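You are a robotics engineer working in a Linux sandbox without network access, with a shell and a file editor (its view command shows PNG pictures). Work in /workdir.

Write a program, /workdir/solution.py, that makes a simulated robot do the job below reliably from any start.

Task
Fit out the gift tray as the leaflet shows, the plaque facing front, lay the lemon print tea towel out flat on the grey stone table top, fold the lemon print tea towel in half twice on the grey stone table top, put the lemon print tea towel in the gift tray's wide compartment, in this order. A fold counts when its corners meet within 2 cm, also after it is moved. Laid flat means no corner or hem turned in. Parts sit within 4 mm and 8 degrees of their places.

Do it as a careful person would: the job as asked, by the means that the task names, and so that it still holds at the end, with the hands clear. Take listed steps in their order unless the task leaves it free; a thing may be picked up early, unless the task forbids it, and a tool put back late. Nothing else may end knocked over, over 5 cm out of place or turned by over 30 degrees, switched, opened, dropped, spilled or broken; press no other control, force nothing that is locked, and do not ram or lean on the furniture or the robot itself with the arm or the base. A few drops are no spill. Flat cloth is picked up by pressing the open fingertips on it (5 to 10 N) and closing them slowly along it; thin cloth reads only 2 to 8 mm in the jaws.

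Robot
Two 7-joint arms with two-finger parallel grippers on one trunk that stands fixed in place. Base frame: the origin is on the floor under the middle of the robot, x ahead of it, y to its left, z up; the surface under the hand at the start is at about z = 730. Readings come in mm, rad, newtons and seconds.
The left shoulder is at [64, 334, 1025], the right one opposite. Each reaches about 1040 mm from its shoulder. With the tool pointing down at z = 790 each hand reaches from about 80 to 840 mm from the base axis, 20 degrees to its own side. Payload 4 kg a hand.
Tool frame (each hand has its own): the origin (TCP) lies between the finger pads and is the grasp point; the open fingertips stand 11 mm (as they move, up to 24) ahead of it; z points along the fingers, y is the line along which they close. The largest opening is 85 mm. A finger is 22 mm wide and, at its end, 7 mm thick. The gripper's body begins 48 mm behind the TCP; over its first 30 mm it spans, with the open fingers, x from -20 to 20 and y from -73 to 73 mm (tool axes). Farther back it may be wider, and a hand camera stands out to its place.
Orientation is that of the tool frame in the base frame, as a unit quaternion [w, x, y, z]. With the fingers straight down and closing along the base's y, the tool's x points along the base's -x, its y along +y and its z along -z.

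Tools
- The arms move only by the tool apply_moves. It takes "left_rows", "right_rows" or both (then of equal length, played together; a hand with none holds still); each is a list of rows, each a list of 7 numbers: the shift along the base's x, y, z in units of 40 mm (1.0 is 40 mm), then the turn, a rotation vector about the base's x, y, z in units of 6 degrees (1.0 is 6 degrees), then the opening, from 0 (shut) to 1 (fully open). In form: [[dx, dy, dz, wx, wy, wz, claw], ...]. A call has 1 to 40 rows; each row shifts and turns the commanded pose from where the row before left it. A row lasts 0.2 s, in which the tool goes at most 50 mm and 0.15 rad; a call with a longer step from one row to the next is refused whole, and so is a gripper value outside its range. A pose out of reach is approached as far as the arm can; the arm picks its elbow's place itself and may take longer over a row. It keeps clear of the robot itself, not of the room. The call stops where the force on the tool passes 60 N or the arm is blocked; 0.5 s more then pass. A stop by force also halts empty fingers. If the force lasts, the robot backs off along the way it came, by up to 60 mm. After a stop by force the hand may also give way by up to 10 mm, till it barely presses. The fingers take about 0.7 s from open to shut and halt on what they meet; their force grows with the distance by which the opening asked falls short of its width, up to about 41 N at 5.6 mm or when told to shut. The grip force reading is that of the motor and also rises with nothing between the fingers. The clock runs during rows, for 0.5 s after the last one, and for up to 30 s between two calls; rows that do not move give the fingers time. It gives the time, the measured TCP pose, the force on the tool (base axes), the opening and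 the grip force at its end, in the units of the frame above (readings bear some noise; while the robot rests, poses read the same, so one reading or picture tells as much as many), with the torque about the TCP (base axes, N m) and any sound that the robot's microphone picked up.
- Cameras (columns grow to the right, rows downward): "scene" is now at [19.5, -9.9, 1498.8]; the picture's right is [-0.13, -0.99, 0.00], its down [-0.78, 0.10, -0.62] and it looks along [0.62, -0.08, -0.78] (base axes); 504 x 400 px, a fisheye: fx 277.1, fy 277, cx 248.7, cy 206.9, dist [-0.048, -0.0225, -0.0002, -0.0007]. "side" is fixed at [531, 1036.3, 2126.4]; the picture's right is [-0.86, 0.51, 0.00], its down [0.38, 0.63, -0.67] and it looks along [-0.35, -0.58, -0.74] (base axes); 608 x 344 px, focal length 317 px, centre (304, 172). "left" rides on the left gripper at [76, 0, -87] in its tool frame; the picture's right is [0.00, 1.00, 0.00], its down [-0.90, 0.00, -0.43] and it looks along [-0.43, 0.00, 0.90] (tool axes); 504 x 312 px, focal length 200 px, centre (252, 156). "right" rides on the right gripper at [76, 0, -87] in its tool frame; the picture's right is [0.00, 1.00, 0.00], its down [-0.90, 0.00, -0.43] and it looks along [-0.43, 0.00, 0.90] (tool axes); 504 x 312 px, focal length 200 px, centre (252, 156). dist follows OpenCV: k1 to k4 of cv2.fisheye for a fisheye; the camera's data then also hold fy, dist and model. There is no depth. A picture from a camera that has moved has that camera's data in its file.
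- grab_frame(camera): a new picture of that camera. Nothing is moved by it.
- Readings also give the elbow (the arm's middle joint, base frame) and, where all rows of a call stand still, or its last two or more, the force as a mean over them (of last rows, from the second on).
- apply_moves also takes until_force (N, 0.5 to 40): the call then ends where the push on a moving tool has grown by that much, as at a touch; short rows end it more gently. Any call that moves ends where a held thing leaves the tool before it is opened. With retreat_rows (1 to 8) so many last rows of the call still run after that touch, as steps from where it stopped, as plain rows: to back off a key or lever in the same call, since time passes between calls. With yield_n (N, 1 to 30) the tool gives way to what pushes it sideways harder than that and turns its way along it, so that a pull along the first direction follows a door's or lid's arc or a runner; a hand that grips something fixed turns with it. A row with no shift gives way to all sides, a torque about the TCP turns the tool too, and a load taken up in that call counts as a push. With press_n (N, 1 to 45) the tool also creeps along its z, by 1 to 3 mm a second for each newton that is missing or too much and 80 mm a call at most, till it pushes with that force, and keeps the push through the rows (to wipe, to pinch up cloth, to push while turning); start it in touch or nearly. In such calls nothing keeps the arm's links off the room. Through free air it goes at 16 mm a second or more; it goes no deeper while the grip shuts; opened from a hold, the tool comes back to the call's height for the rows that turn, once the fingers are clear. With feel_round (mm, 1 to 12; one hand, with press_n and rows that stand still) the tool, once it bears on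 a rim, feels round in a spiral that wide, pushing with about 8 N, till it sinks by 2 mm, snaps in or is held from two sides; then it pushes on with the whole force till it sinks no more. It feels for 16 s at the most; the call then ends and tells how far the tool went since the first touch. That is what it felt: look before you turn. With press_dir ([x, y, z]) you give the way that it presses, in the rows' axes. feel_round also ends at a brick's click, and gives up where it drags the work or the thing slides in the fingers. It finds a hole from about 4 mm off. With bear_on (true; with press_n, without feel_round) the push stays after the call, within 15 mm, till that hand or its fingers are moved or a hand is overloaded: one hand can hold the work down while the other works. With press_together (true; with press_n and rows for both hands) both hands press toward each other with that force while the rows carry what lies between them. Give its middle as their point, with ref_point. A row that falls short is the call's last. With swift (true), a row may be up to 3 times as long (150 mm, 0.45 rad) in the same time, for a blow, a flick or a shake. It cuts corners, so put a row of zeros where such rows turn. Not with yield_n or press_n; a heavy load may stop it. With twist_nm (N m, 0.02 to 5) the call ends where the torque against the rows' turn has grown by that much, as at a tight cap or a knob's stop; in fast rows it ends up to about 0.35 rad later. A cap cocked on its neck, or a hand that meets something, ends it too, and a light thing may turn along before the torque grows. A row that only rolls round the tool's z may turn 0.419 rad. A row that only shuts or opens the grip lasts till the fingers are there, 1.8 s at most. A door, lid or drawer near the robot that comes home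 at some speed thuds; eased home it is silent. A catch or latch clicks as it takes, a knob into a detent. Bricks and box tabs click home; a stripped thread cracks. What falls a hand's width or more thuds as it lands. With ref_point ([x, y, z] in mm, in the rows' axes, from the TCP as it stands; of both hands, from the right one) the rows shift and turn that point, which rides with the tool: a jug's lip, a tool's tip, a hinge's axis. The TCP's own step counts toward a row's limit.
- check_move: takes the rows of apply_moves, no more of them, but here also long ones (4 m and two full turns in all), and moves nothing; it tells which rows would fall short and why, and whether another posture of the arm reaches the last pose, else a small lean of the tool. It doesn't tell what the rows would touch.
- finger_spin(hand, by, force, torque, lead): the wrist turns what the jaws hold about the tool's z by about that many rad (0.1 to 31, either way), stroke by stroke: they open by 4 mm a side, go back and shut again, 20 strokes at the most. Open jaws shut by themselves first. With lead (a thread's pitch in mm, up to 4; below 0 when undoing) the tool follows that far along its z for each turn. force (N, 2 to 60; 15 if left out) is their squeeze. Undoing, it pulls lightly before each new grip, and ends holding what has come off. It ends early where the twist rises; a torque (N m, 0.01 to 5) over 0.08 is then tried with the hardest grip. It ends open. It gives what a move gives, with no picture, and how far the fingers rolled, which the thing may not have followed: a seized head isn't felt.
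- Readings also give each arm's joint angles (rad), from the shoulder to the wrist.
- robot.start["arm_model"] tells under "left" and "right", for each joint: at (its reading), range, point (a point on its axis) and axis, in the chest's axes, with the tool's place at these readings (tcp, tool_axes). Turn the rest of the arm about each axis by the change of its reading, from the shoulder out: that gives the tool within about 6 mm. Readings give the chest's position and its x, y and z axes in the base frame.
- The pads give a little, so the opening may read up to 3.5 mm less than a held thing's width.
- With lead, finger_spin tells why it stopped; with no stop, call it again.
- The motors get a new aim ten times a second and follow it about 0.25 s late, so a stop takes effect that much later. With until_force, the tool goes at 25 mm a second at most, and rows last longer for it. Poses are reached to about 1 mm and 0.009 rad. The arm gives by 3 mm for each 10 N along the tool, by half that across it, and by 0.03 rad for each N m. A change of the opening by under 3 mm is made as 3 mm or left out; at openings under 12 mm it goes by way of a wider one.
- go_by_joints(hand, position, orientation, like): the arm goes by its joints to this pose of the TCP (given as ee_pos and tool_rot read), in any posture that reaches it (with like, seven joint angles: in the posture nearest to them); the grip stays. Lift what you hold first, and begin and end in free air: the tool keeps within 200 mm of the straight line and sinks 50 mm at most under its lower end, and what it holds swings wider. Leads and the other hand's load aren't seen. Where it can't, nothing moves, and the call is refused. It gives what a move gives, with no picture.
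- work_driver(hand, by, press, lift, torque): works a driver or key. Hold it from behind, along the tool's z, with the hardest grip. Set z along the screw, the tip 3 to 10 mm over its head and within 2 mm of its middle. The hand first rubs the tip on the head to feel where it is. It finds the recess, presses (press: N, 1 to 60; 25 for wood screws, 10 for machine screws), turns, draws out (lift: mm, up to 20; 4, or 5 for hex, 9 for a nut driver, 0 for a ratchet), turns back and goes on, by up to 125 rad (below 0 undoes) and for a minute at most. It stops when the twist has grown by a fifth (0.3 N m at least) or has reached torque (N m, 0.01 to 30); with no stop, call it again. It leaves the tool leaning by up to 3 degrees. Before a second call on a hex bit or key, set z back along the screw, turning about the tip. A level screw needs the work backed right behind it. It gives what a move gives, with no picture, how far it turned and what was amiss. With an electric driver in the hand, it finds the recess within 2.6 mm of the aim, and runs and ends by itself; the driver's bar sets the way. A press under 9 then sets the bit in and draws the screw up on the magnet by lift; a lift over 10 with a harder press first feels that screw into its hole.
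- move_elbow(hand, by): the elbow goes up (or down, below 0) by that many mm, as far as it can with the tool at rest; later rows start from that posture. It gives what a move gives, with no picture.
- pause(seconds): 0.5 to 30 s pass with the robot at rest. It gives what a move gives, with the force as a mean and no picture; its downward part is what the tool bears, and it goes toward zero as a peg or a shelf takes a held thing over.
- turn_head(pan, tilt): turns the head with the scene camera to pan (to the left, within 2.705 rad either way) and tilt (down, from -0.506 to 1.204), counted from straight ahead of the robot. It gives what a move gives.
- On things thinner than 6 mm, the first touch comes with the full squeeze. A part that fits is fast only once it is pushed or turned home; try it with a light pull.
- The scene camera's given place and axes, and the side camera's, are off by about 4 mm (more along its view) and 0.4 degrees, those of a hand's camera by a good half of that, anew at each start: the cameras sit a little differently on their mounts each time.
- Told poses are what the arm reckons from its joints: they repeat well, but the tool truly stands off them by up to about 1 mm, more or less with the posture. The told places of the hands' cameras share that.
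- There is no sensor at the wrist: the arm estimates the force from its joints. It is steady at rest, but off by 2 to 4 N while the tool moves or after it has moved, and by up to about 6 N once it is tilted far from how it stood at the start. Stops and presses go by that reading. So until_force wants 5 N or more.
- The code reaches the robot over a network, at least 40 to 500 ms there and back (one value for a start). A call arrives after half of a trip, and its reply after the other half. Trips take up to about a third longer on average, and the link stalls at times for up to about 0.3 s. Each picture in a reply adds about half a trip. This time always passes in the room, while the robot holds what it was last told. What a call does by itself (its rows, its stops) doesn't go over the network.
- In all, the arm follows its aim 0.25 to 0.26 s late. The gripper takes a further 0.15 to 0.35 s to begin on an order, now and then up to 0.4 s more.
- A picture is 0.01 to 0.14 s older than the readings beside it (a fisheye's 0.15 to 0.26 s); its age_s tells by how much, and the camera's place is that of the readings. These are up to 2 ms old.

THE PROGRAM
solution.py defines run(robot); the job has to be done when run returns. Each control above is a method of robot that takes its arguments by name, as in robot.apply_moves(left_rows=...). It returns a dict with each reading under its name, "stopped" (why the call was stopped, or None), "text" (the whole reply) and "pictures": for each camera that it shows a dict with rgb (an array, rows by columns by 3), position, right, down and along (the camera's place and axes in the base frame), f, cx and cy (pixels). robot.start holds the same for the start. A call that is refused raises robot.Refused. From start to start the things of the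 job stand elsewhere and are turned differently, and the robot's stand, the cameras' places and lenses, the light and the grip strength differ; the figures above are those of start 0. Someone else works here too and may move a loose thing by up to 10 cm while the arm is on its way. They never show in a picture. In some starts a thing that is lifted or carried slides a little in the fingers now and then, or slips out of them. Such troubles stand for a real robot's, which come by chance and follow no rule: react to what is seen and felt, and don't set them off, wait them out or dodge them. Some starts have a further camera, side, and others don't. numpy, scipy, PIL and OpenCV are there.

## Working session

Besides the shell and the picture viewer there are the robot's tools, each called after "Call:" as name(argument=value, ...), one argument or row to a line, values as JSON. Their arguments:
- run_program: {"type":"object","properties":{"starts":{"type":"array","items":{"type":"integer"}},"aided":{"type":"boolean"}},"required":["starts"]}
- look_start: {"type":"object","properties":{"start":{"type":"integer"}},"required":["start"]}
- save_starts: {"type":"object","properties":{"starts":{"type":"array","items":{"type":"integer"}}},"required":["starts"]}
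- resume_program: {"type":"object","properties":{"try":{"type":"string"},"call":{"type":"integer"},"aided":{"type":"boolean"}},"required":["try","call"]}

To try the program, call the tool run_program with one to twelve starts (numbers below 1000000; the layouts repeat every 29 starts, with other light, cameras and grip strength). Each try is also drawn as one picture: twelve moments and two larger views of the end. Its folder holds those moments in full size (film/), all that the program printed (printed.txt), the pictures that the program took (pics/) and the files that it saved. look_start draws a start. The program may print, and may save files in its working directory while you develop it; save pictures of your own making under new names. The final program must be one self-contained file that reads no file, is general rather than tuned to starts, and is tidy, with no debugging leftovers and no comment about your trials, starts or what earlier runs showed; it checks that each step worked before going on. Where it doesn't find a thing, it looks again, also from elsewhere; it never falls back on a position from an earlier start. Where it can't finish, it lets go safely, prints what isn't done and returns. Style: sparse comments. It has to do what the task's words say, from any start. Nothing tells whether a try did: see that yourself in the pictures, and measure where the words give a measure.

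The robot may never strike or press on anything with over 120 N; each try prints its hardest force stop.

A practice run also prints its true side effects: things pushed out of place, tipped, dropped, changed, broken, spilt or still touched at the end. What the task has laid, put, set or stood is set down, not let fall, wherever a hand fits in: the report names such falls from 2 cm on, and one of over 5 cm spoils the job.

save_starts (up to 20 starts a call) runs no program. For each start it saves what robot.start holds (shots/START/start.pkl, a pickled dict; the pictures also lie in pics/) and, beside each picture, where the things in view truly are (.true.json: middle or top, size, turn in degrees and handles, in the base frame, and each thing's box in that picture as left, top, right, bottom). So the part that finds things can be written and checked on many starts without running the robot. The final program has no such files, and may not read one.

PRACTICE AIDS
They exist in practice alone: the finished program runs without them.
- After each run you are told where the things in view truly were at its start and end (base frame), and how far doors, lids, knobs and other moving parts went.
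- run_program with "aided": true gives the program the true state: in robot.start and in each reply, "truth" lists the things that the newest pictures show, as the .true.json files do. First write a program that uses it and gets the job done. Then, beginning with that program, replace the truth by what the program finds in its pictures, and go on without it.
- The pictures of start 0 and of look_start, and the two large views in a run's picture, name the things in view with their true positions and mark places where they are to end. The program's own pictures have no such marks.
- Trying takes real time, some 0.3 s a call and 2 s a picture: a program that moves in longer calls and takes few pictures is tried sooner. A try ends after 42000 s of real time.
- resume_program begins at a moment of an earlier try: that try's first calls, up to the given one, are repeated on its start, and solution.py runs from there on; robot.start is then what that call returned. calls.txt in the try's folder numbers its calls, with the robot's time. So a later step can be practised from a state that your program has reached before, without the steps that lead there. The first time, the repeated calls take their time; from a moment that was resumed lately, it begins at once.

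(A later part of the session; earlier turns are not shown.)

```bash
cd /workdir && cat src/i_fitter.py
```

```text
PITCHES = np.arange(-80, 81, 10)
AHEAD, PLAY, SAG, OFF_MIDDLE = 10.0, 9.0, 34.0, 88.0
CARRY_HEIGHT = 150.0


def from_front(place):
    """The target, distance, yaws and pitch of a look at a standing plate's face."""
    return place.origin, 190, place.yaw + 180 + np.array([0, 20, -20, 40, -40]), 52


class Holds:
    """What each way for a hand to hold a part in one place costs, by pitch and by the side of the camera."""

    def __init__(self, mover, part, place, h=FITS):
        self.part, self.place, self.hand = part, place, h
        self.sides = np.arange(0, 360, 15 if part.round else 90)
        self.costs = np.full((len(PITCHES), len(self.sides)), np.inf)
        low = [name for name in mover.solids if name not in ("room", "leaflet")]
        for i, j in np.ndindex(self.costs.shape):
            p, R = self.pose(i, j)
            opening = part.across(self.sides[j]) + PLAY
            if opening < JAW and R[2, 2] < -0.55 and mover.arm[h].strain(p, R) < 1:
                points, radii = mover.arm[h].balls(p, R, opening)
                if (points[:, 2] - radii).min() > mover.floor() + 1:
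                    self.costs[i, j] = mover.cost(h, p, R, opening, (part.name,), (0, 80), 5) + (PITCHES[i] / 70) ** 2
            if np.isfinite(self.costs[i, j]):
                self.costs[i, j] += 3 * max(0, 1 - mover.clearance(h, p, R, opening, low) / 18) ** 2 + 8 * R[2, 1] ** 2

    def pose(self, i, j, place=None, held=None):
        """A plate that lies flat is taken by its edges with the lowest corners of the fingers."""
        place = place or self.place
        R = place.R @ tool(self.sides[j], PITCHES[i])
        if held is None:
            held = [-10 * np.tanh(9 * R[2, 0]), 0, 20] - 4 * R[2] if self.part.lies_flat(place) else AHEAD * UP
        return place.out(self.part.grip) - R @ held, R


class Carry:
    """The best way to take a part from one place to another: a pitch, and a side at either end."""

    def __init__(self, source, target, extra=0.0):
        self.source, self.target, self.part, self.hand = source, target, source.part, source.hand
        costs = source.costs[:, :, None] + target.costs[:, None, :]
        if not self.part.round:
            period = 180 if self.part is DIVIDER else 360
            costs += np.where((source.sides[:, None] - target.sides) % period, np.inf, 4 * (source.sides % 180 == 0))
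        self.cost = costs.min() + extra
        self.pitch, self.first, self.last = np.unravel_index(costs.argmin(), costs.shape)
        self.across = self.part.across(source.sides[self.first])
        self.held = AHEAD * UP

    def start(self, place=None):
        return self.source.pose(self.pitch, self.first, place)

    def end(self, place=None):
        return self.target.pose(self.pitch, self.last, place, self.held)


class Fitter(Finder):
    """Brings the parts to their seats."""

    def settle(self, h, p, R):
        """Takes out what the arm falls short of a pose."""
        self.go(h, p, R)
        for _ in range(2):
            if not self.there(h, p, R, 0.7, 0.3):
                self.go(h, self.aim[h][0] + 0.9 * (p - self.pos(h)), R @ self.rot(h).T @ self.aim[h][1])

    def bench(self, part, h):
        """A free spot, in the tray or on the board, at which a part is set down to be taken anew."""
        others = [each.name for each in PARTS if each is not part]
        if h == FITS:
            spots = [self.tray.out([-44, y, TRAY_FLOOR]) for y in (0, -55, 55)]
        else:
            spots = [self.board.out([56, y, BOARD_TOP]) for y in (0, -45, 45)]
        return max(spots, key=lambda spot: min(self.room(spot + 20 * UP, others), 60))

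    def detours(self, source, seat):
        """Carries to the bench. A lying part may first have to be laid another way round."""
        part, h = source.part, source.hand
        spot = self.bench(part, h)
        for yaw in [0] if part.round else self.tray.yaw + np.array([-37, 37]) if part is DIVIDER else range(0, 360, 20):
            place = part.resting(spot, yaw)
            with suppress(Trouble):
                if part is PLAQUE:
                    self.view_pose(FITS, *from_front(place))
                yield Carry(source, Holds(self, part, place, h), Carry(Holds(self, part, place), seat).cost + 2 + 2 * (h != FITS))
        for swing in (0, 50, -50, 90, -90) if source.costs[abs(PITCHES) < 55].min() > 4 else ():
            place = part.resting(spot, self.arm[FITS].azimuth(spot) + 180 * part.round + swing, True)
            yield Carry(source, Holds(self, part, place, h), Holds(self, part, place).costs[abs(PITCHES) < 55].min() + 7)

    def plan(self, part):
        place, seat = self.places[part], Holds(self, part, self.seat(part))
        source = Holds(self, part, place)
        carries = [Carry(source, seat, 0 if place.tilt < 3 else np.inf)]
        if carries[0].cost > 2:
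            carries += self.detours(source, seat)
            if part is not DIVIDER and self.table.into(place.origin)[1] > 100:
                carries += self.detours(Holds(self, part, place, other(FITS)), seat)
        best = min(carries, key=lambda carry: carry.cost)
        if best.cost == np.inf:
            raise Trouble(f"the {part.name} cannot be reached")
        return best, best.target is seat

    def sighted(self, carry, opening):
        """Looks at the part from close by, just before it is taken."""
        h, part, place = carry.hand, carry.part, carry.source.place
        p, R = carry.start()
        if part is DIVIDER:
            yaw = self.arm[h].azimuth(place.origin)
            pic = self.look(h, place.origin, 230, yaw + wrap(2 * (place.yaw - yaw)) / 2 + np.array([0, 180, 20, -20, 40, -40]), 10)
        elif part is PLAQUE and place.tilt < 45:
            pic = self.look(h, *from_front(place))
        elif unit(place.origin - p - R @ (CAMERA_AT - 40 * UP))[2] > -0.35 or not part.round:
            pic = self.look(h, place.origin, 190)
        else:
            self.travel(h, p - 40 * R[:, 2], R, self.floor() + CARRY_HEIGHT, opening)
            pic = self.frame(h)
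        found = self.confirmed(pic, part, place, 20 if part is DIVIDER else 9)
        if found and part.round and place.tilt == 0:
            found = self.confirmed(pic, part, self.rest(part, found.origin, found.yaw))
        if found is None:
            raise Trouble(f"the {part.name} is not where it was")
        return self.centred(pic, found) if part is DIVIDER else found

    def pick(self, carry):
        h, part, across = carry.hand, carry.part, carry.across
        opening = across + max([PLAY] + [w for w in (14, 22) if self.clearance(h, *carry.start(), across + w, (part.name,)) > 3])
        place = self.sighted(carry, opening)
        p, R = carry.start(place)
        way = -UP if part.lies_flat(place) else R[:, 2]
        if not self.there(h, p - 40 * way, R, 15, 20) or not part.round:
            self.travel(h, p - 50 * way, R, self.floor() + CARRY_HEIGHT, opening)
        self.settle(h, p - 34 * way, R)
        if part.lies_flat(place):
            self.touch(h, self.aim[h][0] + 44 * way)
            self.go(h, self.pos(h) + 2.5 * UP)
        elif self.touch(h, self.aim[h][0] + 34 * way, 12):
            raise Trouble(f"the fingers meet something at the {part.name}")
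        carry.held = self.close_on(h, part, place, across) * [1, 0, 1]

    def close_on(self, h, part, place, across):
        """Grips a part and lifts it; gives its gripping point in the tool's frame."""
        self.grip(h, max(across - 9, 0))
        if not max(across - 8, 0.8) < self.width(h) < across + 4:
            raise Trouble(f"the {part.name} is not in the fingers")
        p, R = self.pose(h)
        self.load[h] = (place.out(part.corners) - p) @ R
        del self.solids[part.name]
        self.go(h, self.aim[h][0] + 24 * UP, step=12)
        return (place.out(part.grip) - p) @ R

    def hover(self, h, p, R):
        width = self.width(h)
        self.travel(h, p, R, self.floor() + CARRY_HEIGHT)
        if self.width(h) < width - 2.5:
            raise Slipped("the part is no longer in the fingers")

    def release(self, h):
        self.aim[h] = self.aim[h] if self.there(h, *self.aim[h], 3) else self.pose(h)
        self.load.pop(h, None)
        with suppress(Slipped):
            self.grip(h, min(self.width(h) + PLAY + 1, JAW))
        p, R = self.aim[h]
        with suppress(Slipped):
            self.move({h: [(p - 34 * R[:, 2], R), (p - 34 * R[:, 2] + 30 * UP, R)]}, step=18)

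    def lower(self, h, part, place, p, R):
        self.hover(h, p + SAG * UP, R)
        self.touch(h, p - 6 * UP)
        short = self.pos(h)[2] - p[2]
        self.release(h)
        self.note(part, place)
        if short > 7:
            raise Trouble(f"the {part.name} has come down on something")

    def set_down(self, carry, place):
        self.lower(carry.hand, carry.part, place, *carry.end(place))

    def topple(self):
        """The plaque that lies on its face is stood on an edge, a little past upright, so that it tips onto its back."""
        place, spot = self.places[BACK], self.bench(PLAQUE, FITS) + BACK.half[2] * UP
        sources = [Holds(self, BACK, Place(place.origin, 0, R=turn(place.R[:, 0], a) @ place.R)) for a in range(0, 360, 90)]
        targets = [Holds(self, BACK, Place(spot - 25 * direction(yaw), yaw, 14)) for yaw in range(0, 360, 30)]
        carry = min((Carry(source, target) for source in sources for target in targets), key=lambda carry: carry.cost)
        if carry.cost == np.inf:
            raise Trouble("the plaque cannot be turned over")
        self.pick(carry)
        self.set_down(carry, carry.target.place)

    def take_by_edges(self):
        """Takes the divider that lies flat off its middle, on the side where it lies freer."""
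        place, options = self.places[DIVIDER], []
        up, pic = place.R[:, 0] * np.sign(place.R[2, 0]), self.look(FITS, place.origin, 300)
        for along, shift in product((place.R[:, 1], -place.R[:, 1]), (OFF_MIDDLE, -OFF_MIDDLE)):
            p, R = place.origin + shift * along + 14 * up, np.c_[along, np.cross(along, up), -up]
            beside = project(pic, p + grid_of((-10, 10), (-36, -29, 29, 36), (14,)) @ R.T)
            options.append((self.cost(FITS, p, R, 62, (DIVIDER.name, "board"), (8, 80), 5) - 3 * sampled(stone(pic["colour"]), beside).mean(), p, R))
        cost, p, R = min(options, key=lambda option: option[0])
        if cost == np.inf:
            raise Trouble("the divider cannot be reached")
        self.travel(FITS, p + 40 * up, R, self.floor() + CARRY_HEIGHT, 62)
        if self.touch(FITS, p - 8 * up):
            self.go(FITS, self.pos(FITS) + 4 * up)
        self.close_on(FITS, DIVIDER, place, 2 * DIVIDER.half[2])

    def hand_over(self):
        """The other hand takes the divider by its faces and stands it beside the board."""
        h, place = other(FITS), DIVIDER.resting(self.board.out([BOARD_HALF[0] + 28, 0, 0]), self.board.yaw)
        self.hover(FITS, np.array([480, -20, self.floor() + 210]), tool(0, 0, 45))
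        middle, R = self.pos(FITS) + self.rot(FITS) @ self.load[FITS].mean(0), tool(0, 0, -45)
        p = middle - (DIVIDER.grip[2] + AHEAD) * R[:, 2]
        self.travel(h, p - 110 * R[:, 2], R, self.floor() + CARRY_HEIGHT, 28)
        self.go(h, p - 40 * R[:, 2])
        self.touch(h, p, 12)
        self.grip(h, 0)
        if not 2 < self.width(h) < 10:
            self.release(h)
            raise Trouble("the other hand does not get the divider")
        self.load[h] = (self.pos(FITS) + self.load[FITS] @ self.rot(FITS).T - p) @ R
        self.release(FITS)
        self.park(FITS)
        side = min((90, -90), key=lambda side: abs(wrap(place.yaw + side)))
        self.lower(h, DIVIDER, place, place.out(DIVIDER.grip) + AHEAD * UP, tool(place.yaw + side))

    def insert(self, carry):
        """Lowers the part into its seat, a plate with a slight stir that lets both its ends in; tells whether it went down."""
        part = carry.part
        for looked_again in (False, True):
            p, R = carry.end(self.seat(part))
            self.hover(FITS, p + (part.depth + 45) * UP, R)
            if self.follow_tray(self.frame(FITS)) or looked_again:
                break
            self.find_tray()
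        p, R = carry.end(self.seat(part))
        self.settle(FITS, p + (part.depth + SAG) * UP, R)
        (mouth, R), claw = self.aim[FITS], self.claw[FITS]
        mouth = mouth - SAG * UP
        stir = [] if part.round else [mouth + 1.6 * direction(50 * k) + (1 - k / 2) * UP for k in range(15)] + [mouth - 7 * UP]
        self.move({FITS: [(q, R) for q in stir + [mouth - (part.depth + 9) * UP]]}, until_force=7)
        if self.pos(FITS)[2] > p[2] + 3:
            feel = {"feel_round": 3} if self.pos(FITS)[2] > p[2] + 7 else {}
            self.play({FITS: [(*self.aim[FITS], claw)] * 5}, press_n=14, press_dir=DOWN, **feel)
        return self.pos(FITS)[2] < p[2] + 3.5 + part.depth / 4

    def is_near_seat(self, part, mm, degrees):
        place = self.places[part]
        return norm(place.origin - self.seat(part).origin) < mm and min(place.tilt, 180 - place.tilt * (part is DIVIDER)) < degrees

    def is_seated(self, part):
        yaws = self.tray.yaw + np.array([0, 20, -20, 180, 160, 200, 40, -40, 140, 220, 90, -90])
        pic = self.look(FITS, self.tray.out([80, -15 * (part is PLAQUE), INSERT_TOP]), 250, yaws, 36)
        if not self.follow_tray(pic):
            pic = self.find_tray()
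        return self.confirmed(pic, part, self.seat(part), 12 if part is DIVIDER else 5) is not None

    def advance(self, part):
        """Takes a part to its seat, or to where it can be taken better; tells whether it is seated."""
        if part is DIVIDER and abs(self.places[part].R[2, 0]) > 0.75:
            self.take_by_edges()
            self.hand_over()
            return False
        carry, final = self.plan(part)
        if carry.hand != FITS:
            self.park(FITS)
        self.pick(carry)
        if not final:
            self.set_down(carry, carry.target.place)
        elif any(self.insert(carry) for attempt in range(2)) or part is not DIVIDER:
            self.release(FITS)
            self.note(part, self.seat(part))
            if not self.is_seated(part):
                raise Trouble(f"the {part.name} does not sit right")
            return True
        else:
            self.set_down(carry, part.resting(self.bench(part, FITS), self.tray.yaw + 37))
        return False

    def clear_hands(self):
        for h in HANDS:
            if h in self.load or self.pos(h)[2] < self.floor() + 90:
                self.release(h)
        if self.arm["left"].azimuth(self.pos("left")) < 50:
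            self.park("left", 55)

    def fit(self, part):
        last = None if part in self.places else self.board.origin
        for attempt in range(14):
            try:
                if last is not None:
                    if self.locate(part, last) is BACK:
                        self.places[part] = self.places[BACK]
                        self.topple()
                        last = self.places[BACK].origin
                        continue
                    if self.is_near_seat(part, 6, 20) and (self.is_seated(part) or self.is_near_seat(part, 4, 8)):
                        return
                if self.advance(part):
                    return
                last = None
            except Lost:
                raise
            except Trouble:
                held = [self.pos(h) for h in self.load]
                last = held[0] if held else self.places.get(part, self.board).origin
            self.clear_hands()
        raise Trouble(f"the {part.name} is not in its place")

    def fit_out(self):
        pic = self.survey()
        self.note(DIVIDER, self.board.inner([60, 0, BOARD_TOP + 23]))
        self.note(PLAQUE, self.board.inner([-27.6, 121.5, BOARD_TOP + 30], -90))
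        for k, part in enumerate(PARTS):
            self.take_stock(self.find_board() if k else pic, PARTS[k:])
            self.fit(part)
```

```bash
cd /workdir && cat src/h_parts.py
```

```text
FITS = "right"
SLIDE, SPIN, FREE = (0, 1), (0, 1, 5), (0, 1, 2, 3, 4, 5)


def ranked(scored):
    return sorted(scored, key=lambda pair: -pair[1])


def lathe(*profile):
    """Pieces (corner points, coloured) of a turned body, from rows of (height, radius, coloured above)."""
    circles = [(np.array([at(r * direction(a), z) for a in range(0, 360, 15)]), shown) for z, r, shown in profile]
    return [(np.vstack([a, b]), shown) for (a, shown), (b, _) in zip(circles, circles[1:])]


def painted(canvas, pic, corner, place, pieces):
    """Draws convex pieces, the nearest last, on a cut-out of a picture that is three times enlarged."""
    canvas, eye = canvas.copy(), place.into(pic["position"])[2]
    uv = (project(pic, place.out([points for points, _ in pieces])) - corner) * 3 + 1
    for k in np.argsort([-abs(points[:, 2].mean() - eye) for points, _ in pieces]):
        cv2.fillConvexPoly(canvas, cv2.convexHull(np.round(16 * uv[k].clip(-3000, 3000)).astype(np.int32)), pieces[k][1], shift=4)
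    return canvas


def plaque_print():
    """Spots on the plaque's face and their colours: a lemon, leaves and a word within a dark border."""
    y, z = grid_of(np.arange(-29, 29.5), np.arange(-16, 29.5)).T
    colours = np.tile([1.0, 0.95, 0.85], (len(y), 1))
    green, yellow = (0.2, 0.45, 0.15), (1.0, 0.85, 0.15)
    for a, b, wide, high, colour in ((-11.5, 7.5, 4, 7, green), (-9.5, 24, 6, 4, green), (9.5, 17, 5, 6, green),
                                     (3.3, 9.5, 7.5, 11.5, yellow), (0, -10, 19, 3, (0.7, 0.68, 0.68))):
        colours[np.hypot((y - a) / wide, (z - b) / high) < 1] = colour
    colours[np.maximum(abs(y), z) == 28] = (0.2, 0.2, 0.4)
    colours = ndimage.gaussian_filter(colours.reshape(59, -1, 3), (0.8, 1.3, 0)).reshape(-1, 3)
    return np.c_[0 * y + 2, y, z], colours - colours.mean(0)


class Part:
    """A thing that goes into the tray. Its frame is at its middle, with z up and a plate's face toward x."""

    faint, enough = 0.52, 0.77
    patches = [(False, (0, 0, 24)), (False, (0, 0, 10)), (True, (0, 0, 0)), (True, (0, 0, -11))]

    def __init__(self, name, colour, half, pieces, grip, seat, seat_yaw=0, lying=90, sunk=(8, INSERT_TOP)):
        self.name, self.colour, self.half, self.pieces = name, colour, np.array(half, float), pieces
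        self.grip, self.seat, self.seat_yaw, self.lying = grip * UP, at(seat, sunk[0] + half[2]), seat_yaw, lying
        self.round, self.depth = half[0] == half[1], sunk[1] - sunk[0]
        self.corners = grid_of(*[(-1, 1)] * 3) * self.half

    def resting(self, ground, yaw, lying=False):
        return Place(ground + min(self.half[0], 19.3) * UP, yaw, self.lying) if lying else Place(ground + self.half[2] * UP, yaw)

    def lies_flat(self, place):
        return not self.round and abs(place.R[2, 0]) > 0.95

    def solid(self, place):
        if self.round and place.tilt < 10:
            return post(place.origin, self.half[0], self.half[2])
        return box(place, -self.half, self.half)

    def across(self, side):
        return 2 * self.half[0 if side % 180 else 1]

    def likeness(self, pic):
        if self.colour not in pic:
            pic[self.colour] = likeness(pic["colour"], self.colour) * pic["free"]
        return pic[self.colour]

    def judge(self, pic, near, tray):
        """A score, up to 1, for how well the part at a place close to this one explains the picture."""
        uv = project(pic, near.out(self.corners + 10 * np.sign(self.corners)))
        size = pic["free"].shape[::-1]
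        low, high = np.clip(uv.min(0), 0, size).astype(int), np.clip(uv.max(0), 0, size).astype(int)
        if (high - low).min() < 4:
            return lambda place: 0.0
        seen, free = (image[low[1]:high[1], low[0]:high[0]] for image in (self.likeness(pic), pic["free"]))
        blank = np.zeros(3 * np.array(seen.shape), np.float32)
        if self.round:
            blank = painted(blank, pic, low, tray.inner(at(self.seat, INSERT_TOP)), RING) * seen.repeat(3, 0).repeat(3, 1)
        seen = cv2.GaussianBlur(seen - blank[1::3, 1::3], (0, 0), 0.9)

        def score(place):
            drawn = cv2.resize(painted(blank, pic, low, place, self.pieces) - blank, seen.shape[::-1], interpolation=cv2.INTER_AREA)
            in_view = ramp(abs(drawn * free).sum() / (abs(drawn).sum() + 1), -0.6, 0.7)
            drawn = cv2.GaussianBlur(drawn * free, (0, 0), 0.9)
            return in_view * (drawn * seen).sum() / np.sqrt(((drawn ** 2).sum() + 1) * ((seen ** 2).sum() + 1))
        return score


class Candle(Part):
    def likeness(self, pic):
        """Its top counts too where that is too bright for the camera's red."""
        seen, (r, g, b) = super().likeness(pic), np.moveaxis(pic["rgb"], -1, 0)
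        return np.maximum(seen, (r >= 250) & (b < 0.5 * g) & near(opened(seen > 0.7, 1), 12))


class Plaque(Part):
    faint, enough = 0.44, 0.64
    patches = [(lying, (2, 3.3, 9.5)) for lying in (False, True)]
    spots, colours = plaque_print()

    def judge(self, pic, near, tray):
        def score(place):
            eye = unit(place.into(pic["position"]))
            uv = project(pic, place.out(self.spots)).astype(np.float32)[None]
            free = cv2.remap(pic["free"], uv, None, cv2.INTER_NEAREST)[0] > 0
            if eye[0] < 0.2 or free.mean() < 0.6:
                return 0.0
            seen = cv2.remap(pic["colour"], uv, None, cv2.INTER_LINEAR)[0, free]
            return float(unit((seen - seen.mean(0)).ravel()) @ unit(self.colours[free].ravel()))
        return score


class Back(Plaque):
    """The plaque with its plain wooden back taken for the face."""

    faint, enough = 0.42, 0.62
    profiles = np.array([grid_of((2,), np.arange(-24, 25, 3.2), (8, 16, 23, 26.5, 29, 31, 33.5, 37)) @ turn([1, 0, 0], a) for a in range(0, 360, 90)])

    def scores(self, pic, points):
        """How sharply the colour steps at all four edges, from an even wood colour within."""
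        uv = project(pic, points).astype(np.float32).reshape(len(points), -1, 2)
        colour, wood = (cv2.remap(image, uv, None, cv2.INTER_LINEAR).reshape(len(points), 8, 8, 8, -1) for image in (pic["colour"], self.likeness(pic)))
        colour = np.log(colour + 0.05)
        step = np.linalg.norm(np.array([0, 0, 0.2, -0.5, -0.2, 0.2, 0.5, -0.2]) @ colour.mean(2), axis=-1)
        sharp = np.minimum(step / np.sqrt(colour[..., 2:, :].var((2, 3)).sum(-1) + 0.03 ** 2), 1)
        even = ramp(-colour[..., :3, :].std((1, 2, 3)).mean(-1), -0.14, -0.07)
        return np.sort(sharp)[:, :5].mean(1) * even * ramp(wood[..., :3, 0].mean((1, 2, 3)), 0.2, 0.8)

    def judge(self, pic, near, tray):
        return lambda place: float(self.scores(pic, place.out(self.profiles)[None])[0])


RING = lathe((0, RING_RADIUS + 2, 1), (0, 14, 0), (0.1, 14, 0))
CUP = lathe((-26, 13, 1), (-14, 15, 1), (3, 18.5, 0), (19, 19.6, 1), (26, 20.3, 1)) + lathe((26, 17.3, 0), (26, 17.3, 0))
LEMON = lathe((-25, 15, 1), (-13, 16, 1), (-5, 18.7, 1), (3, 19.5, 1), (11, 17.7, 1), (18, 13, 1), (24, 5, 1))
SLAT = [(grid_of((-3, 3), (-133, 133), (-23, 23)), 1)]
DIVIDER = Part("divider", "brown", (3, 133, 23), SLAT, 8, GROOVES, sunk=(TRAY_FLOOR, TRAY_TOP))
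PLAQUE = Plaque("plaque", "yellow", (2, 30, 30), [], 18, SLOT, -90, lying=-90)
BACK = Back("plaque", "wood", (2, 30, 30), [], 18, SLOT, -90, lying=-90)
CANDLE = Candle("candle", "orange", (19.5, 19.5, 25), LEMON, 6, RINGS["orange"])
CUPS = [Part(colour + " cup", colour, (20.3, 20.3, 26), CUP, 14, RINGS[colour], lying=79) for colour in ("green", "yellow", "blue")]
PARTS = [DIVIDER, PLAQUE, CANDLE] + CUPS


class Finder(Surveyor):
    """Finds the parts, standing or lying."""

    def __init__(self, robot):
        super().__init__(robot)
        self.places = {}

    def note(self, part, place):
        self.places[part], self.solids[part.name] = place, [part.solid(place)]

    def seat(self, part):
        return self.tray.inner(part.seat, part.seat_yaw)

    def rest(self, part, p, yaw=0.0, lying=False):
        """Where a part over p would rest."""
        seat = self.seat(part).origin
        if norm(at(p, seat[2]) - seat) < 9 and not lying:
            return Place(at(p, seat[2]), yaw)
        board, tray = (place.into(at(p, 0))[:2] for place in (self.board, self.tray))
        if all(abs(tray) < (142, 130)):
            top = INSERT_TOP if tray[0] > 58 else TRAY_FLOOR
        else:
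            top = BOARD_TOP * all(abs(board) < BOARD_HALF + 7 * (not lying))
        return part.resting(at(p, self.floor() + top), yaw, lying)

    def fitted(self, pics, part, place, freedom=None):
        """The place near this one that explains the pictures best, and its score."""
        judges = [part.judge(pic, place, self.tray) for pic in pics]
        freedom = freedom or (SLIDE if part.round and place.tilt < 10 else SPIN)
        axes = (np.eye(6) * np.repeat([1, 57 / part.half.max()], 3))[list(freedom)]
        misfit = lambda x: -np.mean([judge(place.moved(x @ axes)) for judge in judges])
        start = min(grid_of(*[range(-6, 7, 3)] * 2) @ np.eye(2, len(axes)), key=misfit)
        simplex = start + 2.5 * np.eye(len(axes) + 1, len(axes))
        best = minimize(misfit, start, method="Nelder-Mead", options=dict(initial_simplex=simplex, xatol=0.08, fatol=1, maxfev=60 * len(axes)))
        return place.moved(best.x @ axes), -best.fun

    def guesses(self, pic, part):
        """Places at which the part would give the patches of its colour."""
        on_table = box(self.table, (0, -TABLE_HALF, 0), (640, TABLE_HALF + 20, 99))(on_level(pic, pixels(pic), self.floor() + 25)) < 0
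        mask = (part.likeness(pic) > 0.4) & on_table
        if part not in CUPS:
            mask = opened(mask, 1 + (part is CANDLE))
        for blob in blobs(near(mask, 2), 60):
            outline = cv2.convexHull(pixels(pic)[blob & mask].astype(np.float32))[:, 0]
            spot = on_level(pic, outline.mean(0), self.floor() + 25)
            for lying, patch in part.patches:
                spots = on_level(pic, outline, self.rest(part, spot, 0, lying).out(patch)[2])
                middle, sides, yaw = cv2.minAreaRect(spots[:, :2].astype(np.float32))
                yaws = [yaw + 90 * (sides[0] > sides[1])] if part is DIVIDER else range(0, 360, 360 if part.round and not lying else 20)
                if max(sides) > 0.45 * part.half.max():
                    places = [self.rest(part, middle, yaw, lying) for yaw in yaws]
                    yield [place.moved(np.r_[at(-place.R @ patch, 0), 0, 0, 0]) for place in places]

    def squares(self, pic):
        """Places at which the plaque may lie on its face."""
        sheet, found = Sheet(self.table, (0, -TABLE_HALF), (640, TABLE_HALF), 5), []
        wood = likeness(sheet.draw([pic], 8)[0], "wood") > 0.5
        spots = sheet.points[ndimage.binary_erosion(wood, disc(4))] + 6 * UP
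        for yaw in range(0, 90, 9) if len(spots) else ():
            scores = BACK.scores(pic, spots[:, None, None] + Place(0 * UP, yaw, BACK.lying).out(BACK.profiles))
            found.append([self.rest(BACK, spots[scores.argmax()], yaw, True)])
        return found

    def sightings(self, pic, part):
        """Places at which the part may rest, with their scores, the likeliest first. The towel's lemons resemble a lying yellow cup."""
        found = []
        for places in self.squares(pic) if part is BACK else self.guesses(pic, part):
            judge = part.judge(pic, places[0], self.tray)
            found.append(ranked((place, judge(place)) for place in places)[0])
        found = [self.fitted([pic], part, place) for place, _ in ranked(found)[:10]]
        return ranked((place, score - 0.15 * (part is CUPS[1] and place.tilt > 45)) for place, score in found)

    def take_stock(self, pic, parts):
        for part in parts:
            for place, score in self.sightings(pic, part)[:1] if part.round else ():
                if score > part.enough:
                    self.note(part, place)

    def peer(self, part, place, eye):
        """From two slanting close looks, the place of a part that may lean or lie on something, and its score."""
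        facing = part is PLAQUE and place.tilt < 45
        middle = place.yaw + 180 if facing else self.arm[FITS].azimuth(place.origin)
        swings = np.array([70, 50, 90, 30, 110, 10, -20]) / (1 + facing)
        pics = [self.look(FITS, place.origin, 210, middle + side * swings, 52 if facing else 30) for side in (-1, 1)]
        turned = [place.R]
        if isinstance(part, Plaque):
            turned += [turn(axis, degrees) @ place.R for axis in place.R.T[1:] for degrees in (-45, -22, 22, 45)]
        else:
            turned += [Place(UP, place.yaw + yaw, tilt).R for tilt in range(0, 181, 20) for yaw in range(0, 360, 30 if part.round else 360)]
        found, ray = [], (eye - place.origin) / (eye - place.origin)[2]
        for rise in range(-16, 49, 8):
            places = [Place(place.origin + rise * ray, 0, R=R) for R in turned]
            judges = [part.judge(pic, places[0], self.tray) for pic in pics]
            found += ranked((each, sum(judge(each) for judge in judges)) for each in places)[:2]
        place, score = ranked(self.fitted(pics, part, each, FREE) for each, _ in ranked(found)[:5])[0]
        yaws = [place.yaw, place.yaw + 180, heading(place.R[:, 2]), heading(-place.R[:, 2])]
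        rests = [self.rest(part, place.origin, yaw, 45 < place.tilt < 135) for yaw in yaws]
        return ranked([(place, score - (1 if part is CANDLE and place.tilt > 135 else 0.03))] + [self.fitted(pics, part, each) for each in rests])[0]

    def suspects(self, part, last):
        """How and where the part may show, and whence it was seen: near its last place first, then all over the table."""
        known = [(part, place, place.origin + UP) for each, place in self.places.items() if each is part]
        yield from (each for each in known if part is PLAQUE and norm(each[1].origin - last) < 150)
        u, v, _ = np.clip(self.table.into(last), [170, -380, 0], [380, 420, 0])
        for spot in ((v, u), (330, 200), (60, 200), (-200, 200), (-400, 200), (480, 250), (150, 420), (-150, 420)):
            with suppress(Trouble):
                pic = self.overview(*spot, 80 * ramp(spot[0], -400, 0))
                for side in (PLAQUE, BACK) if part is PLAQUE else (part,):
                    yield from [(side, place, pic["position"]) for place, score in self.sightings(pic, side)[:3] if score > side.faint]
            yield from known

    def locate(self, part, last):
        """Gives the part, or its back if that is what shows."""
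        tried = []
        for side, place, eye in self.suspects(part, last):
            if all(norm(place.origin - spot) > 20 for each, spot in tried if each is side):
                tried.append((side, place.origin))
                with suppress(Trouble):
                    place, score = self.peer(side, place, eye)
                    unmoved = side is part and part in self.places and norm(place.origin - self.places[part].origin) < 6
                    if score > side.enough * (0.8 if unmoved else 1):
                        self.note(side, place)
                        return side
        raise Lost(f"the {part.name} is not to be seen")

    def confirmed(self, pic, part, place, within=9.0):
        """The place of a part as a close picture shows it, None if it isn't about there."""
        found, score = self.fitted([pic], part, place)
        return found if score > 0.77 * part.enough and norm(found.origin - place.origin) < within else None

    def centred(self, pic, place):
        """The standing divider, shifted along its length till it lies between the ends of its top edge."""
        ends = np.array([[0, 1, 0], [0, -1, 0]])
        offsets, clear = falls(pic, -pic["colour"][..., 1], place.out((ends + UP) * DIVIDER.half), ends @ place.R.T, 9)
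        return place.inner(offsets @ ends / 2) if clear.all() else place
```

```bash
cd /workdir && cat src/d_motion.py src/c_arm.py
```

```text
class Mover(Rig):
    """Moves that mind the arms' reach and the room."""

    def __init__(self, robot):
        super().__init__(robot)
        self.arm = {h: Arm(h, robot.start) for h in HANDS}
        self.table = None
        self.solids = {}
        self.load = {}

    def floor(self):
        return self.table.origin[2]

    def room(self, points, only=None):
        """How far these points of the table lie from the named things, or from all and the table's front edge."""
        gaps = [distance(points) for name in only or self.solids if name != "arm" for distance in self.solids.get(name, [])]
        return np.min(gaps + [self.table.into(points)[..., 0] + 1000 * bool(only)], axis=0)

    def clearance(self, h, p, R, opening, skip=(), load=None):
        points, radii = self.arm[h].balls(p, R, opening)
        if load is not None:
            points, radii = np.vstack([points, load @ R.T + p]), np.r_[radii, np.zeros(len(load))]
        gaps = [(distance(points) - radii).min() for name, group in self.solids.items() if name not in skip
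                for distance in group]
        return min(gaps, default=100.0)

    def apart(self, poses):
        (a, ra), (b, rb) = (self.arm[h].balls(*poses[h], 50) for h in HANDS)
        return float((np.linalg.norm(a[:, None] - b[None], axis=-1) - ra[:, None] - rb[None]).min())

    def cost(self, h, p, R, opening, skip=(), rises=(0,), room=12.0):
        """Infinite for a pose out of reach or in collision; small for an easy one with room around it."""
        strain = max(self.arm[h].strain(p + rise * UP, R) for rise in rises)
        if strain >= 1:
            return np.inf
        gap = min(self.clearance(h, p + rise * UP, R, opening, skip) for rise in rises)
        return np.inf if gap < 1 else strain ** 2 + 3 * max(0, 1 - gap / room) ** 2

    def there(self, h, p, R, mm=6.0, degrees=3.0):
        return norm(self.pos(h) - p) < mm and np.degrees(norm(rotvec(R @ self.rot(h).T))) < degrees

    def raise_elbow(self, h, slack=60.0):
        p, R = self.pose(h)
        top = self.arm[h].elbow(p - HAND_LENGTH * R[:, 2])
        elbow = np.array(self.now[h + "_elbow"])
        if norm(top - elbow) > slack:
            self.call("move_elbow", hand=h, by=float(np.clip(top[2] - elbow[2], 0, 380) + 10))

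    def wake(self):
        """Turns both wrists toward the middle of their range and raises the elbows."""
        axes = {h: self.robot.start["arm_model"][h]["axis"][6] for h in HANDS}
        self.move({h: [(None, turn(axes[h], -np.degrees(self.joints(h)[6]) / 2) @ self.rot(h))] for h in HANDS})
        for h in HANDS:
            self.raise_elbow(h)

    def unwind(self, h, limit=1.6):
        """Brings an arm whose shoulder or wrist has rolled over back to its usual posture, by way of a straight wrist."""
        if abs(self.joints(h)[[2, 4]]).max() < limit:
            return
        u, v, z = self.table.into(self.pos(h))
        self.aim[h] = self.pose(h)
        self.move({h: [(self.table.out([u, v, max(z, 200)]), None), (self.table.out([min(u, 300), max(v, -300), max(z, 200)]), None)]})
        now, ahead = self.joints(h), -SIDE[h] * np.radians(self.table.yaw)
        roll = (now[0] + now[2] - ahead) / 2
        postures = np.array([now, [roll + ahead, 0, roll, 1.5, now[4], 0, now[6]], [ahead, 0, 0, 1.5, 0, 0, 0], [ahead, 0.2, 0, 1.5, 0, 1.44, 0]])
        for a, b in zip(postures, postures[1:]):
            for joints in np.linspace(a, b, int(abs(b - a).max() / 0.7) + 2)[1:]:
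                p, R = self.arm[h].pose(joints)
                with suppress(self.robot.Refused):
                    self.call("go_by_joints", hand=h, position=p.tolist(), like=joints.tolist(),
                              orientation=np.roll(Rotation.from_matrix(R).as_quat(), 1).tolist())
        self.aim[h] = self.pose(h)

    def route(self, h, p, R, height):
        p0, R0 = self.aim[h]
        a, b = (at(p0, max(p0[2], height)), R0), (at(p, max(p[2], height)), R)
        fine, kept = self.arm[h].between(a, b) + [b], [a]
        for pose, (q, S) in zip(fine, fine[1:]):
            if norm(q - kept[-1][0]) > 44 or np.degrees(norm(rotvec(S @ kept[-1][1].T))) > 7.9:
                kept.append(pose)
        return [a] + [self.dodged(h, *pose) for pose in kept[1:]] + [b, (np.asarray(p, float), R)]

    def dodged(self, h, p, R):
        """A pose on the way, shifted off the wall and the leaflet as far as is needed."""
        low = [name for name in self.solids if name not in ("room", "leaflet")]
        for shift in sorted(((u, v, 0) for u in range(-120, 61, 20) for v in range(0, 221, 20)), key=norm):
            q = p + self.table.R @ shift
            if self.clearance(h, q, R, JAW, low, self.load.get(h)) > 18 and (not any(shift) or self.arm[h].strain(q, R) < 1):
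                return q, R
        return p, R

    def stages(self, h, way):
        """The elbow drifts sideways as the hand turns, so the way is cut into stages near a wall and before the wrist straightens."""
        arm, stages, turned = self.arm[h], [[]], 0.0
        for (q, S, *_), (p, R, *claw) in zip(way[:1] + way, way):
            turned += max(np.degrees(norm(rotvec(R @ S.T))), abs(arm.azimuth(p) - arm.azimuth(q)))
            room = self.room(arm.elbow(p - HAND_LENGTH * R[:, 2]), ["room"])
            if turned > max(20, (room - 60) / 1.5) or abs(arm.bend(p, R)) < 0.25 <= abs(arm.bend(q, S)):
                stages, turned = stages + [[]], 0.0
            stages[-1].append((p, R, *claw))
        return stages

    def travel(self, h, p, R, height=0.0, opening=None, step=45.0):
        """Goes to a pose by way of the given height."""
        for limit in (1.6, 1.2, 0):
            self.unwind(h, limit)
            claw = self.claw[h] if opening is None else opening / JAW
            way = [(q, S, claw) for q, S in self.route(h, p, R, height)]
            for k, stage in enumerate(self.stages(h, [way[0][:2]] + way[1:])):
                if k:
                    self.raise_elbow(h, 20)
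                if self.move({h: stage}, step=step):
                    break
            if self.there(h, p, R):
                return self.raise_elbow(h, 25 if self.room(np.array(self.now[h + "_elbow"]), ["room"]) < 170 else 60)
            self.aim[h] = self.pose(h)
            back = unit(at(self.arm[h].shoulder + [420, 0, 0] - self.pos(h), 0))
            self.go(h, self.pos(h) + 25 * back + [0, 0, 20 if self.pos(h)[2] < 1000 else -20])
            self.raise_elbow(h)
        raise Trouble(f"the {h} hand does not get to {np.round(p)}")

    def touch(self, h, p, force=6.0):
        """Moves toward p till something is met; tells whether it was."""
        return bool(self.go(h, p, until_force=force))

    def view_pose(self, h, target, distance, yaws=None, pitch=15.0):
        """A pose whose camera has the target in the part of the picture that the fingers leave free."""
        arm, best = self.arm[h], (np.inf, None)
        base = arm.azimuth(target)
        for rank, yaw in enumerate(base + np.arange(-150, 151, 30) if yaws is None else yaws):
            for extra in (0, -15, 15, 30, 45):
                R = tool(yaw, pitch + extra)
                p = target - distance * (R @ unit([-0.22, 0, 1])) - R @ CAMERA_AT
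                cost = self.cost(h, p, R, JAW, room=35) + abs(extra) / 25
                cost += np.degrees(norm(rotvec(R @ self.aim[h][1].T))) / 250 if yaws is None else rank / 10
                best = min(best, (cost, (p, R)), key=lambda b: b[0])
        if best[1] is None:
            raise Trouble(f"no view of {np.round(target)} for the {h} hand")
        return best[1]

    def look(self, h, target, distance, yaws=None, pitch=15.0):
        p, R = self.view_pose(h, np.asarray(target, float), distance, yaws, pitch)
        self.travel(h, p, R, min(p[2], 880), None if h in self.load else JAW)
        return self.frame(h)

    def park(self, h, wide=20):
        arm = self.arm[h]
        u, v, z = self.table.into(at(arm.shoulder + 420 * direction(wide if h == "left" else -wide), 1080))
        p = self.table.out([u, max(v, -440), z])
        self.travel(h, p, tool(arm.azimuth(p)), 880)


UPPER_ARM, FOREARM, HAND_LENGTH = 421.0, 314.0, 310.0


class Place:
    """A frame: an origin, a heading, and how far its z is tilted toward that heading."""

    def __init__(self, origin, yaw, tilt=0.0, R=None):
        self.origin = np.array(origin, float)
        self.R = Rotation.from_euler("ZY", [yaw, tilt], degrees=True).as_matrix() if R is None else R
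        self.yaw = float(wrap(heading(self.R[:, 1]) - 90))
        self.tilt = float(np.degrees(np.arccos(np.clip(self.R[2, 2], -1, 1))))

    def inner(self, point, yaw=0.0):
        return Place(self.out(point), self.yaw + yaw)

    def moved(self, change):
        """Shifted along and turned about the base's axes (mm, degrees)."""
        return Place(self.origin + change[:3], 0, R=cv2.Rodrigues(np.radians(change[3:]))[0] @ self.R)

    def out(self, points):
        return np.asarray(points, float) @ self.R.T + self.origin

    def into(self, points):
        return (np.asarray(points, float) - self.origin) @ self.R


def box(place, low, high):
    """Signed distance to a box given in a frame."""
    middle, half = (np.add(low, high)) / 2, (np.subtract(high, low)) / 2

    def distance(points):
        d = np.abs(place.into(points) - middle) - half
        return np.linalg.norm(np.maximum(d, 0), axis=-1) + np.minimum(d.max(-1), 0)
    return distance


def easel(place, low, high, lean):
    """A box whose face toward -y leans back."""
    block, normal = box(place, low, high), turn([1, 0, 0], -lean) @ [0, -1, 0]
    return lambda points: np.maximum(block(points), (place.into(points) - [0, low[1], 0]) @ normal)


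def post(foot, radius, height):
    """Signed distance to an upright cylinder."""
    def distance(points):
        d = points - foot
        d = np.stack([np.hypot(d[..., 0], d[..., 1]) - radius, d[..., 2] - height], -1)
        return np.linalg.norm(np.maximum(d, 0), axis=-1) + np.minimum(d.max(-1), 0)
    return distance


def spheres(middles, radii):
    """Signed distance to a set of spheres."""
    return lambda points: (np.linalg.norm(points[..., None, :] - middles, axis=-1) - radii).min(-1)


def tip_ahead(opening):
    return 11 + 13.5 * np.sqrt(max(1 - (opening / JAW) ** 2.2, 0))


def hand_balls(opening):
    """Spheres (x, y, z, radius) that cover a hand, in its tool frame."""
    w, tip = opening / 2, tip_ahead(opening)
    half = [(x, w + 3.5, tip - z, 3.5) for x in (-7.5, 0, 7.5) for z in (3.5, 11, 19)]
    half += [(x, w + 7, tip - 30, 7) for x in (-6, 6)] + [(x, w + 10, tip - 45, 12) for x in (-7, 7)]
    knuckle = 52 + opening * 0.11
    half += [(x, (w + 10 + knuckle) / 2, tip - 60, 12) for x in (-8, 8)]
    half += [(x, y, z, 12) for x in (-8, 8) for y in (knuckle, 30) for z in (-60, -78)] + [(58, 26, -160, 20)]
    balls = half + [(x, -y, z, r) for x, y, z, r in half]
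    balls += [(0, 0, -66, 18), (0, 0, -105, 39), (0, 0, -135, 40), (78, 0, -100, 22), (55, 0, -115, 18)]
    return np.array(balls + [(0, 0, z, 48) for z in (-170, -205, -240, -275, -310)])


def split(R):
    """The yaw of the camera side and the lean, as a level rotation vector."""
    axis = np.cross(-UP, R[:, 2])
    lean = unit(axis) * np.arctan2(norm(axis), -R[2, 2])
    return heading(Rotation.from_rotvec(-lean).apply(R[:, 0])), lean


def joined(yaw, lean):
    return Rotation.from_rotvec(lean).as_matrix() @ tool(yaw)


class Arm:
    """What one arm can reach with its elbow up."""

    def __init__(self, hand, start):
        self.hand, self.model, self.chest = hand, start["arm_model"][hand], np.array(start["chest position"])
        self.shoulder = self.chest + at(self.model["point"][0], self.model["point"][1][2])

    def pose(self, joints):
        p, R = np.array(self.model["tcp"]), np.array(self.model["tool_axes"]).T
        for change, point, axis in list(zip(joints - self.model["at"], self.model["point"], self.model["axis"]))[::-1]:
            T = turn(axis, np.degrees(change))
            p, R = point + T @ (p - point), T @ R
        return self.chest + p, R

    def azimuth(self, p):
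        return heading(p - self.shoulder)

    def elbow(self, wrist):
        line = wrist - self.shoulder
        d = np.clip(np.linalg.norm(line, axis=-1, keepdims=True), 120, UPPER_ARM + FOREARM - 0.1)
        along = (d * d + UPPER_ARM ** 2 - FOREARM ** 2) / (2 * d)
        line = unit(line)
        return self.shoulder + along * line + np.sqrt(UPPER_ARM ** 2 - along ** 2) * unit(UP - line * line[..., 2:])

    def strain(self, p, R):
        """0 for an easy pose; from 1 on, a joint is too near its end. Takes arrays of poses too."""
        angle = lambda a, b: np.degrees(np.arccos(np.clip((a * b).sum(-1), -1, 1)))
        wrist = p - HAND_LENGTH * R[..., 2]
        out = wrist - self.shoulder
        fore, side = unit(wrist - self.elbow(wrist)), unit(np.cross(UP, out))
        hinge = unit(np.cross(fore, R[..., 2]) + 0.1 * side)
        hinge = hinge * np.where((hinge * side).sum(-1, keepdims=True) > 0, 1, -1)
        d, radius = np.linalg.norm(out, axis=-1), np.linalg.norm(out[..., :2], axis=-1)
        inward = -SIDE[self.hand] * np.degrees(np.arctan2(out[..., 1], out[..., 0]))
        return np.max([0 * d, (d - 685) / 35, (315 - d) / 45, (220 - radius) / 70, (inward - 68) / 14, (angle(fore, R[..., 2]) - 95) / 14,
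                       (angle(-hinge, R[..., 1]) - 135) / 28, (angle(hinge, side) - 55) / 35], axis=0)

    def balls(self, p, R, opening):
        hand = hand_balls(opening)
        wrist = p - HAND_LENGTH * R[:, 2]
        elbow = self.elbow(wrist)
        links = np.vstack([np.linspace(wrist, elbow, 6)[1:], np.linspace(elbow, self.shoulder, 7)[1:]])
        return np.vstack([hand[:, :3] @ R.T + p, links]), np.r_[hand[:, 3], np.full(len(links), 55.0)]

    def eased(self, point, R, ahead=0.0, axis=None, most=76):
        """The pose that puts a point this far ahead of the TCP in its place, leant from R no more than is needed."""
        axis = direction(self.azimuth(point) - 90) if axis is None else axis
        leans = np.arange(-most, most + 1, 2.0)
        Rs = Rotation.from_rotvec(np.radians(leans)[:, None] * axis).as_matrix() @ R
        ps = point - ahead * Rs[..., 2]
        k = np.argmin(np.maximum(self.strain(ps, Rs), 0.5) + np.abs(leans) / 2000)
        return ps[k], Rs[k]

    def bend(self, p, R):
        """Above 0 where the hand is bent down from the forearm."""
        wrist = p - HAND_LENGTH * R[:, 2]
        return np.cross(unit(wrist - self.elbow(wrist)), R[:, 2]) @ direction(self.azimuth(wrist) + 90)

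    def between(self, a, b):
        """Poses between a and b that keep the wrist off the shoulder, and its joints off their ends."""
        ends = []
        for p, R in (a, b):
            wrist = p - HAND_LENGTH * R[:, 2]
            yaw, lean = split(turn(UP, -self.azimuth(wrist)) @ R)
            ends.append(np.r_[wrist[:2] - self.shoulder[:2], p[2], lean[:2], yaw, min(norm((wrist - self.shoulder)[:2]), 360)])
        poses = self.through(ends)
        if len({self.bend(*pose) > 0 for pose in [a, b] + poses}) > 1:
            upright = np.array([1, 1, 1, 0, 1, 1, 1])
            poses = self.through([ends[0], ends[0] * upright, ends[1] * upright, ends[1]])
        return poses

    def through(self, states):
        """Poses through states of wrist x and y, height, sideways and forward lean, yaw, and least radius of the wrist."""
        poses = []
        for a, b in zip(states, states[1:]):
            n = int(max(norm((b - a)[:3]) / 10, norm((b - a)[3:5]) / 0.03, abs(b - a)[5] / 2)) + 1
            for x, y, z, sideways, forward, yaw, least in np.linspace(a, b, n, endpoint=False):
                R = turn(UP, heading((x, y))) @ joined(yaw, (sideways, forward, 0))
                wrist = self.shoulder + unit((x, y, 0)) * max(np.hypot(x, y), least)
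                poses.append((at(wrist + HAND_LENGTH * R[:, 2], z), R))
        return poses[1:]
```

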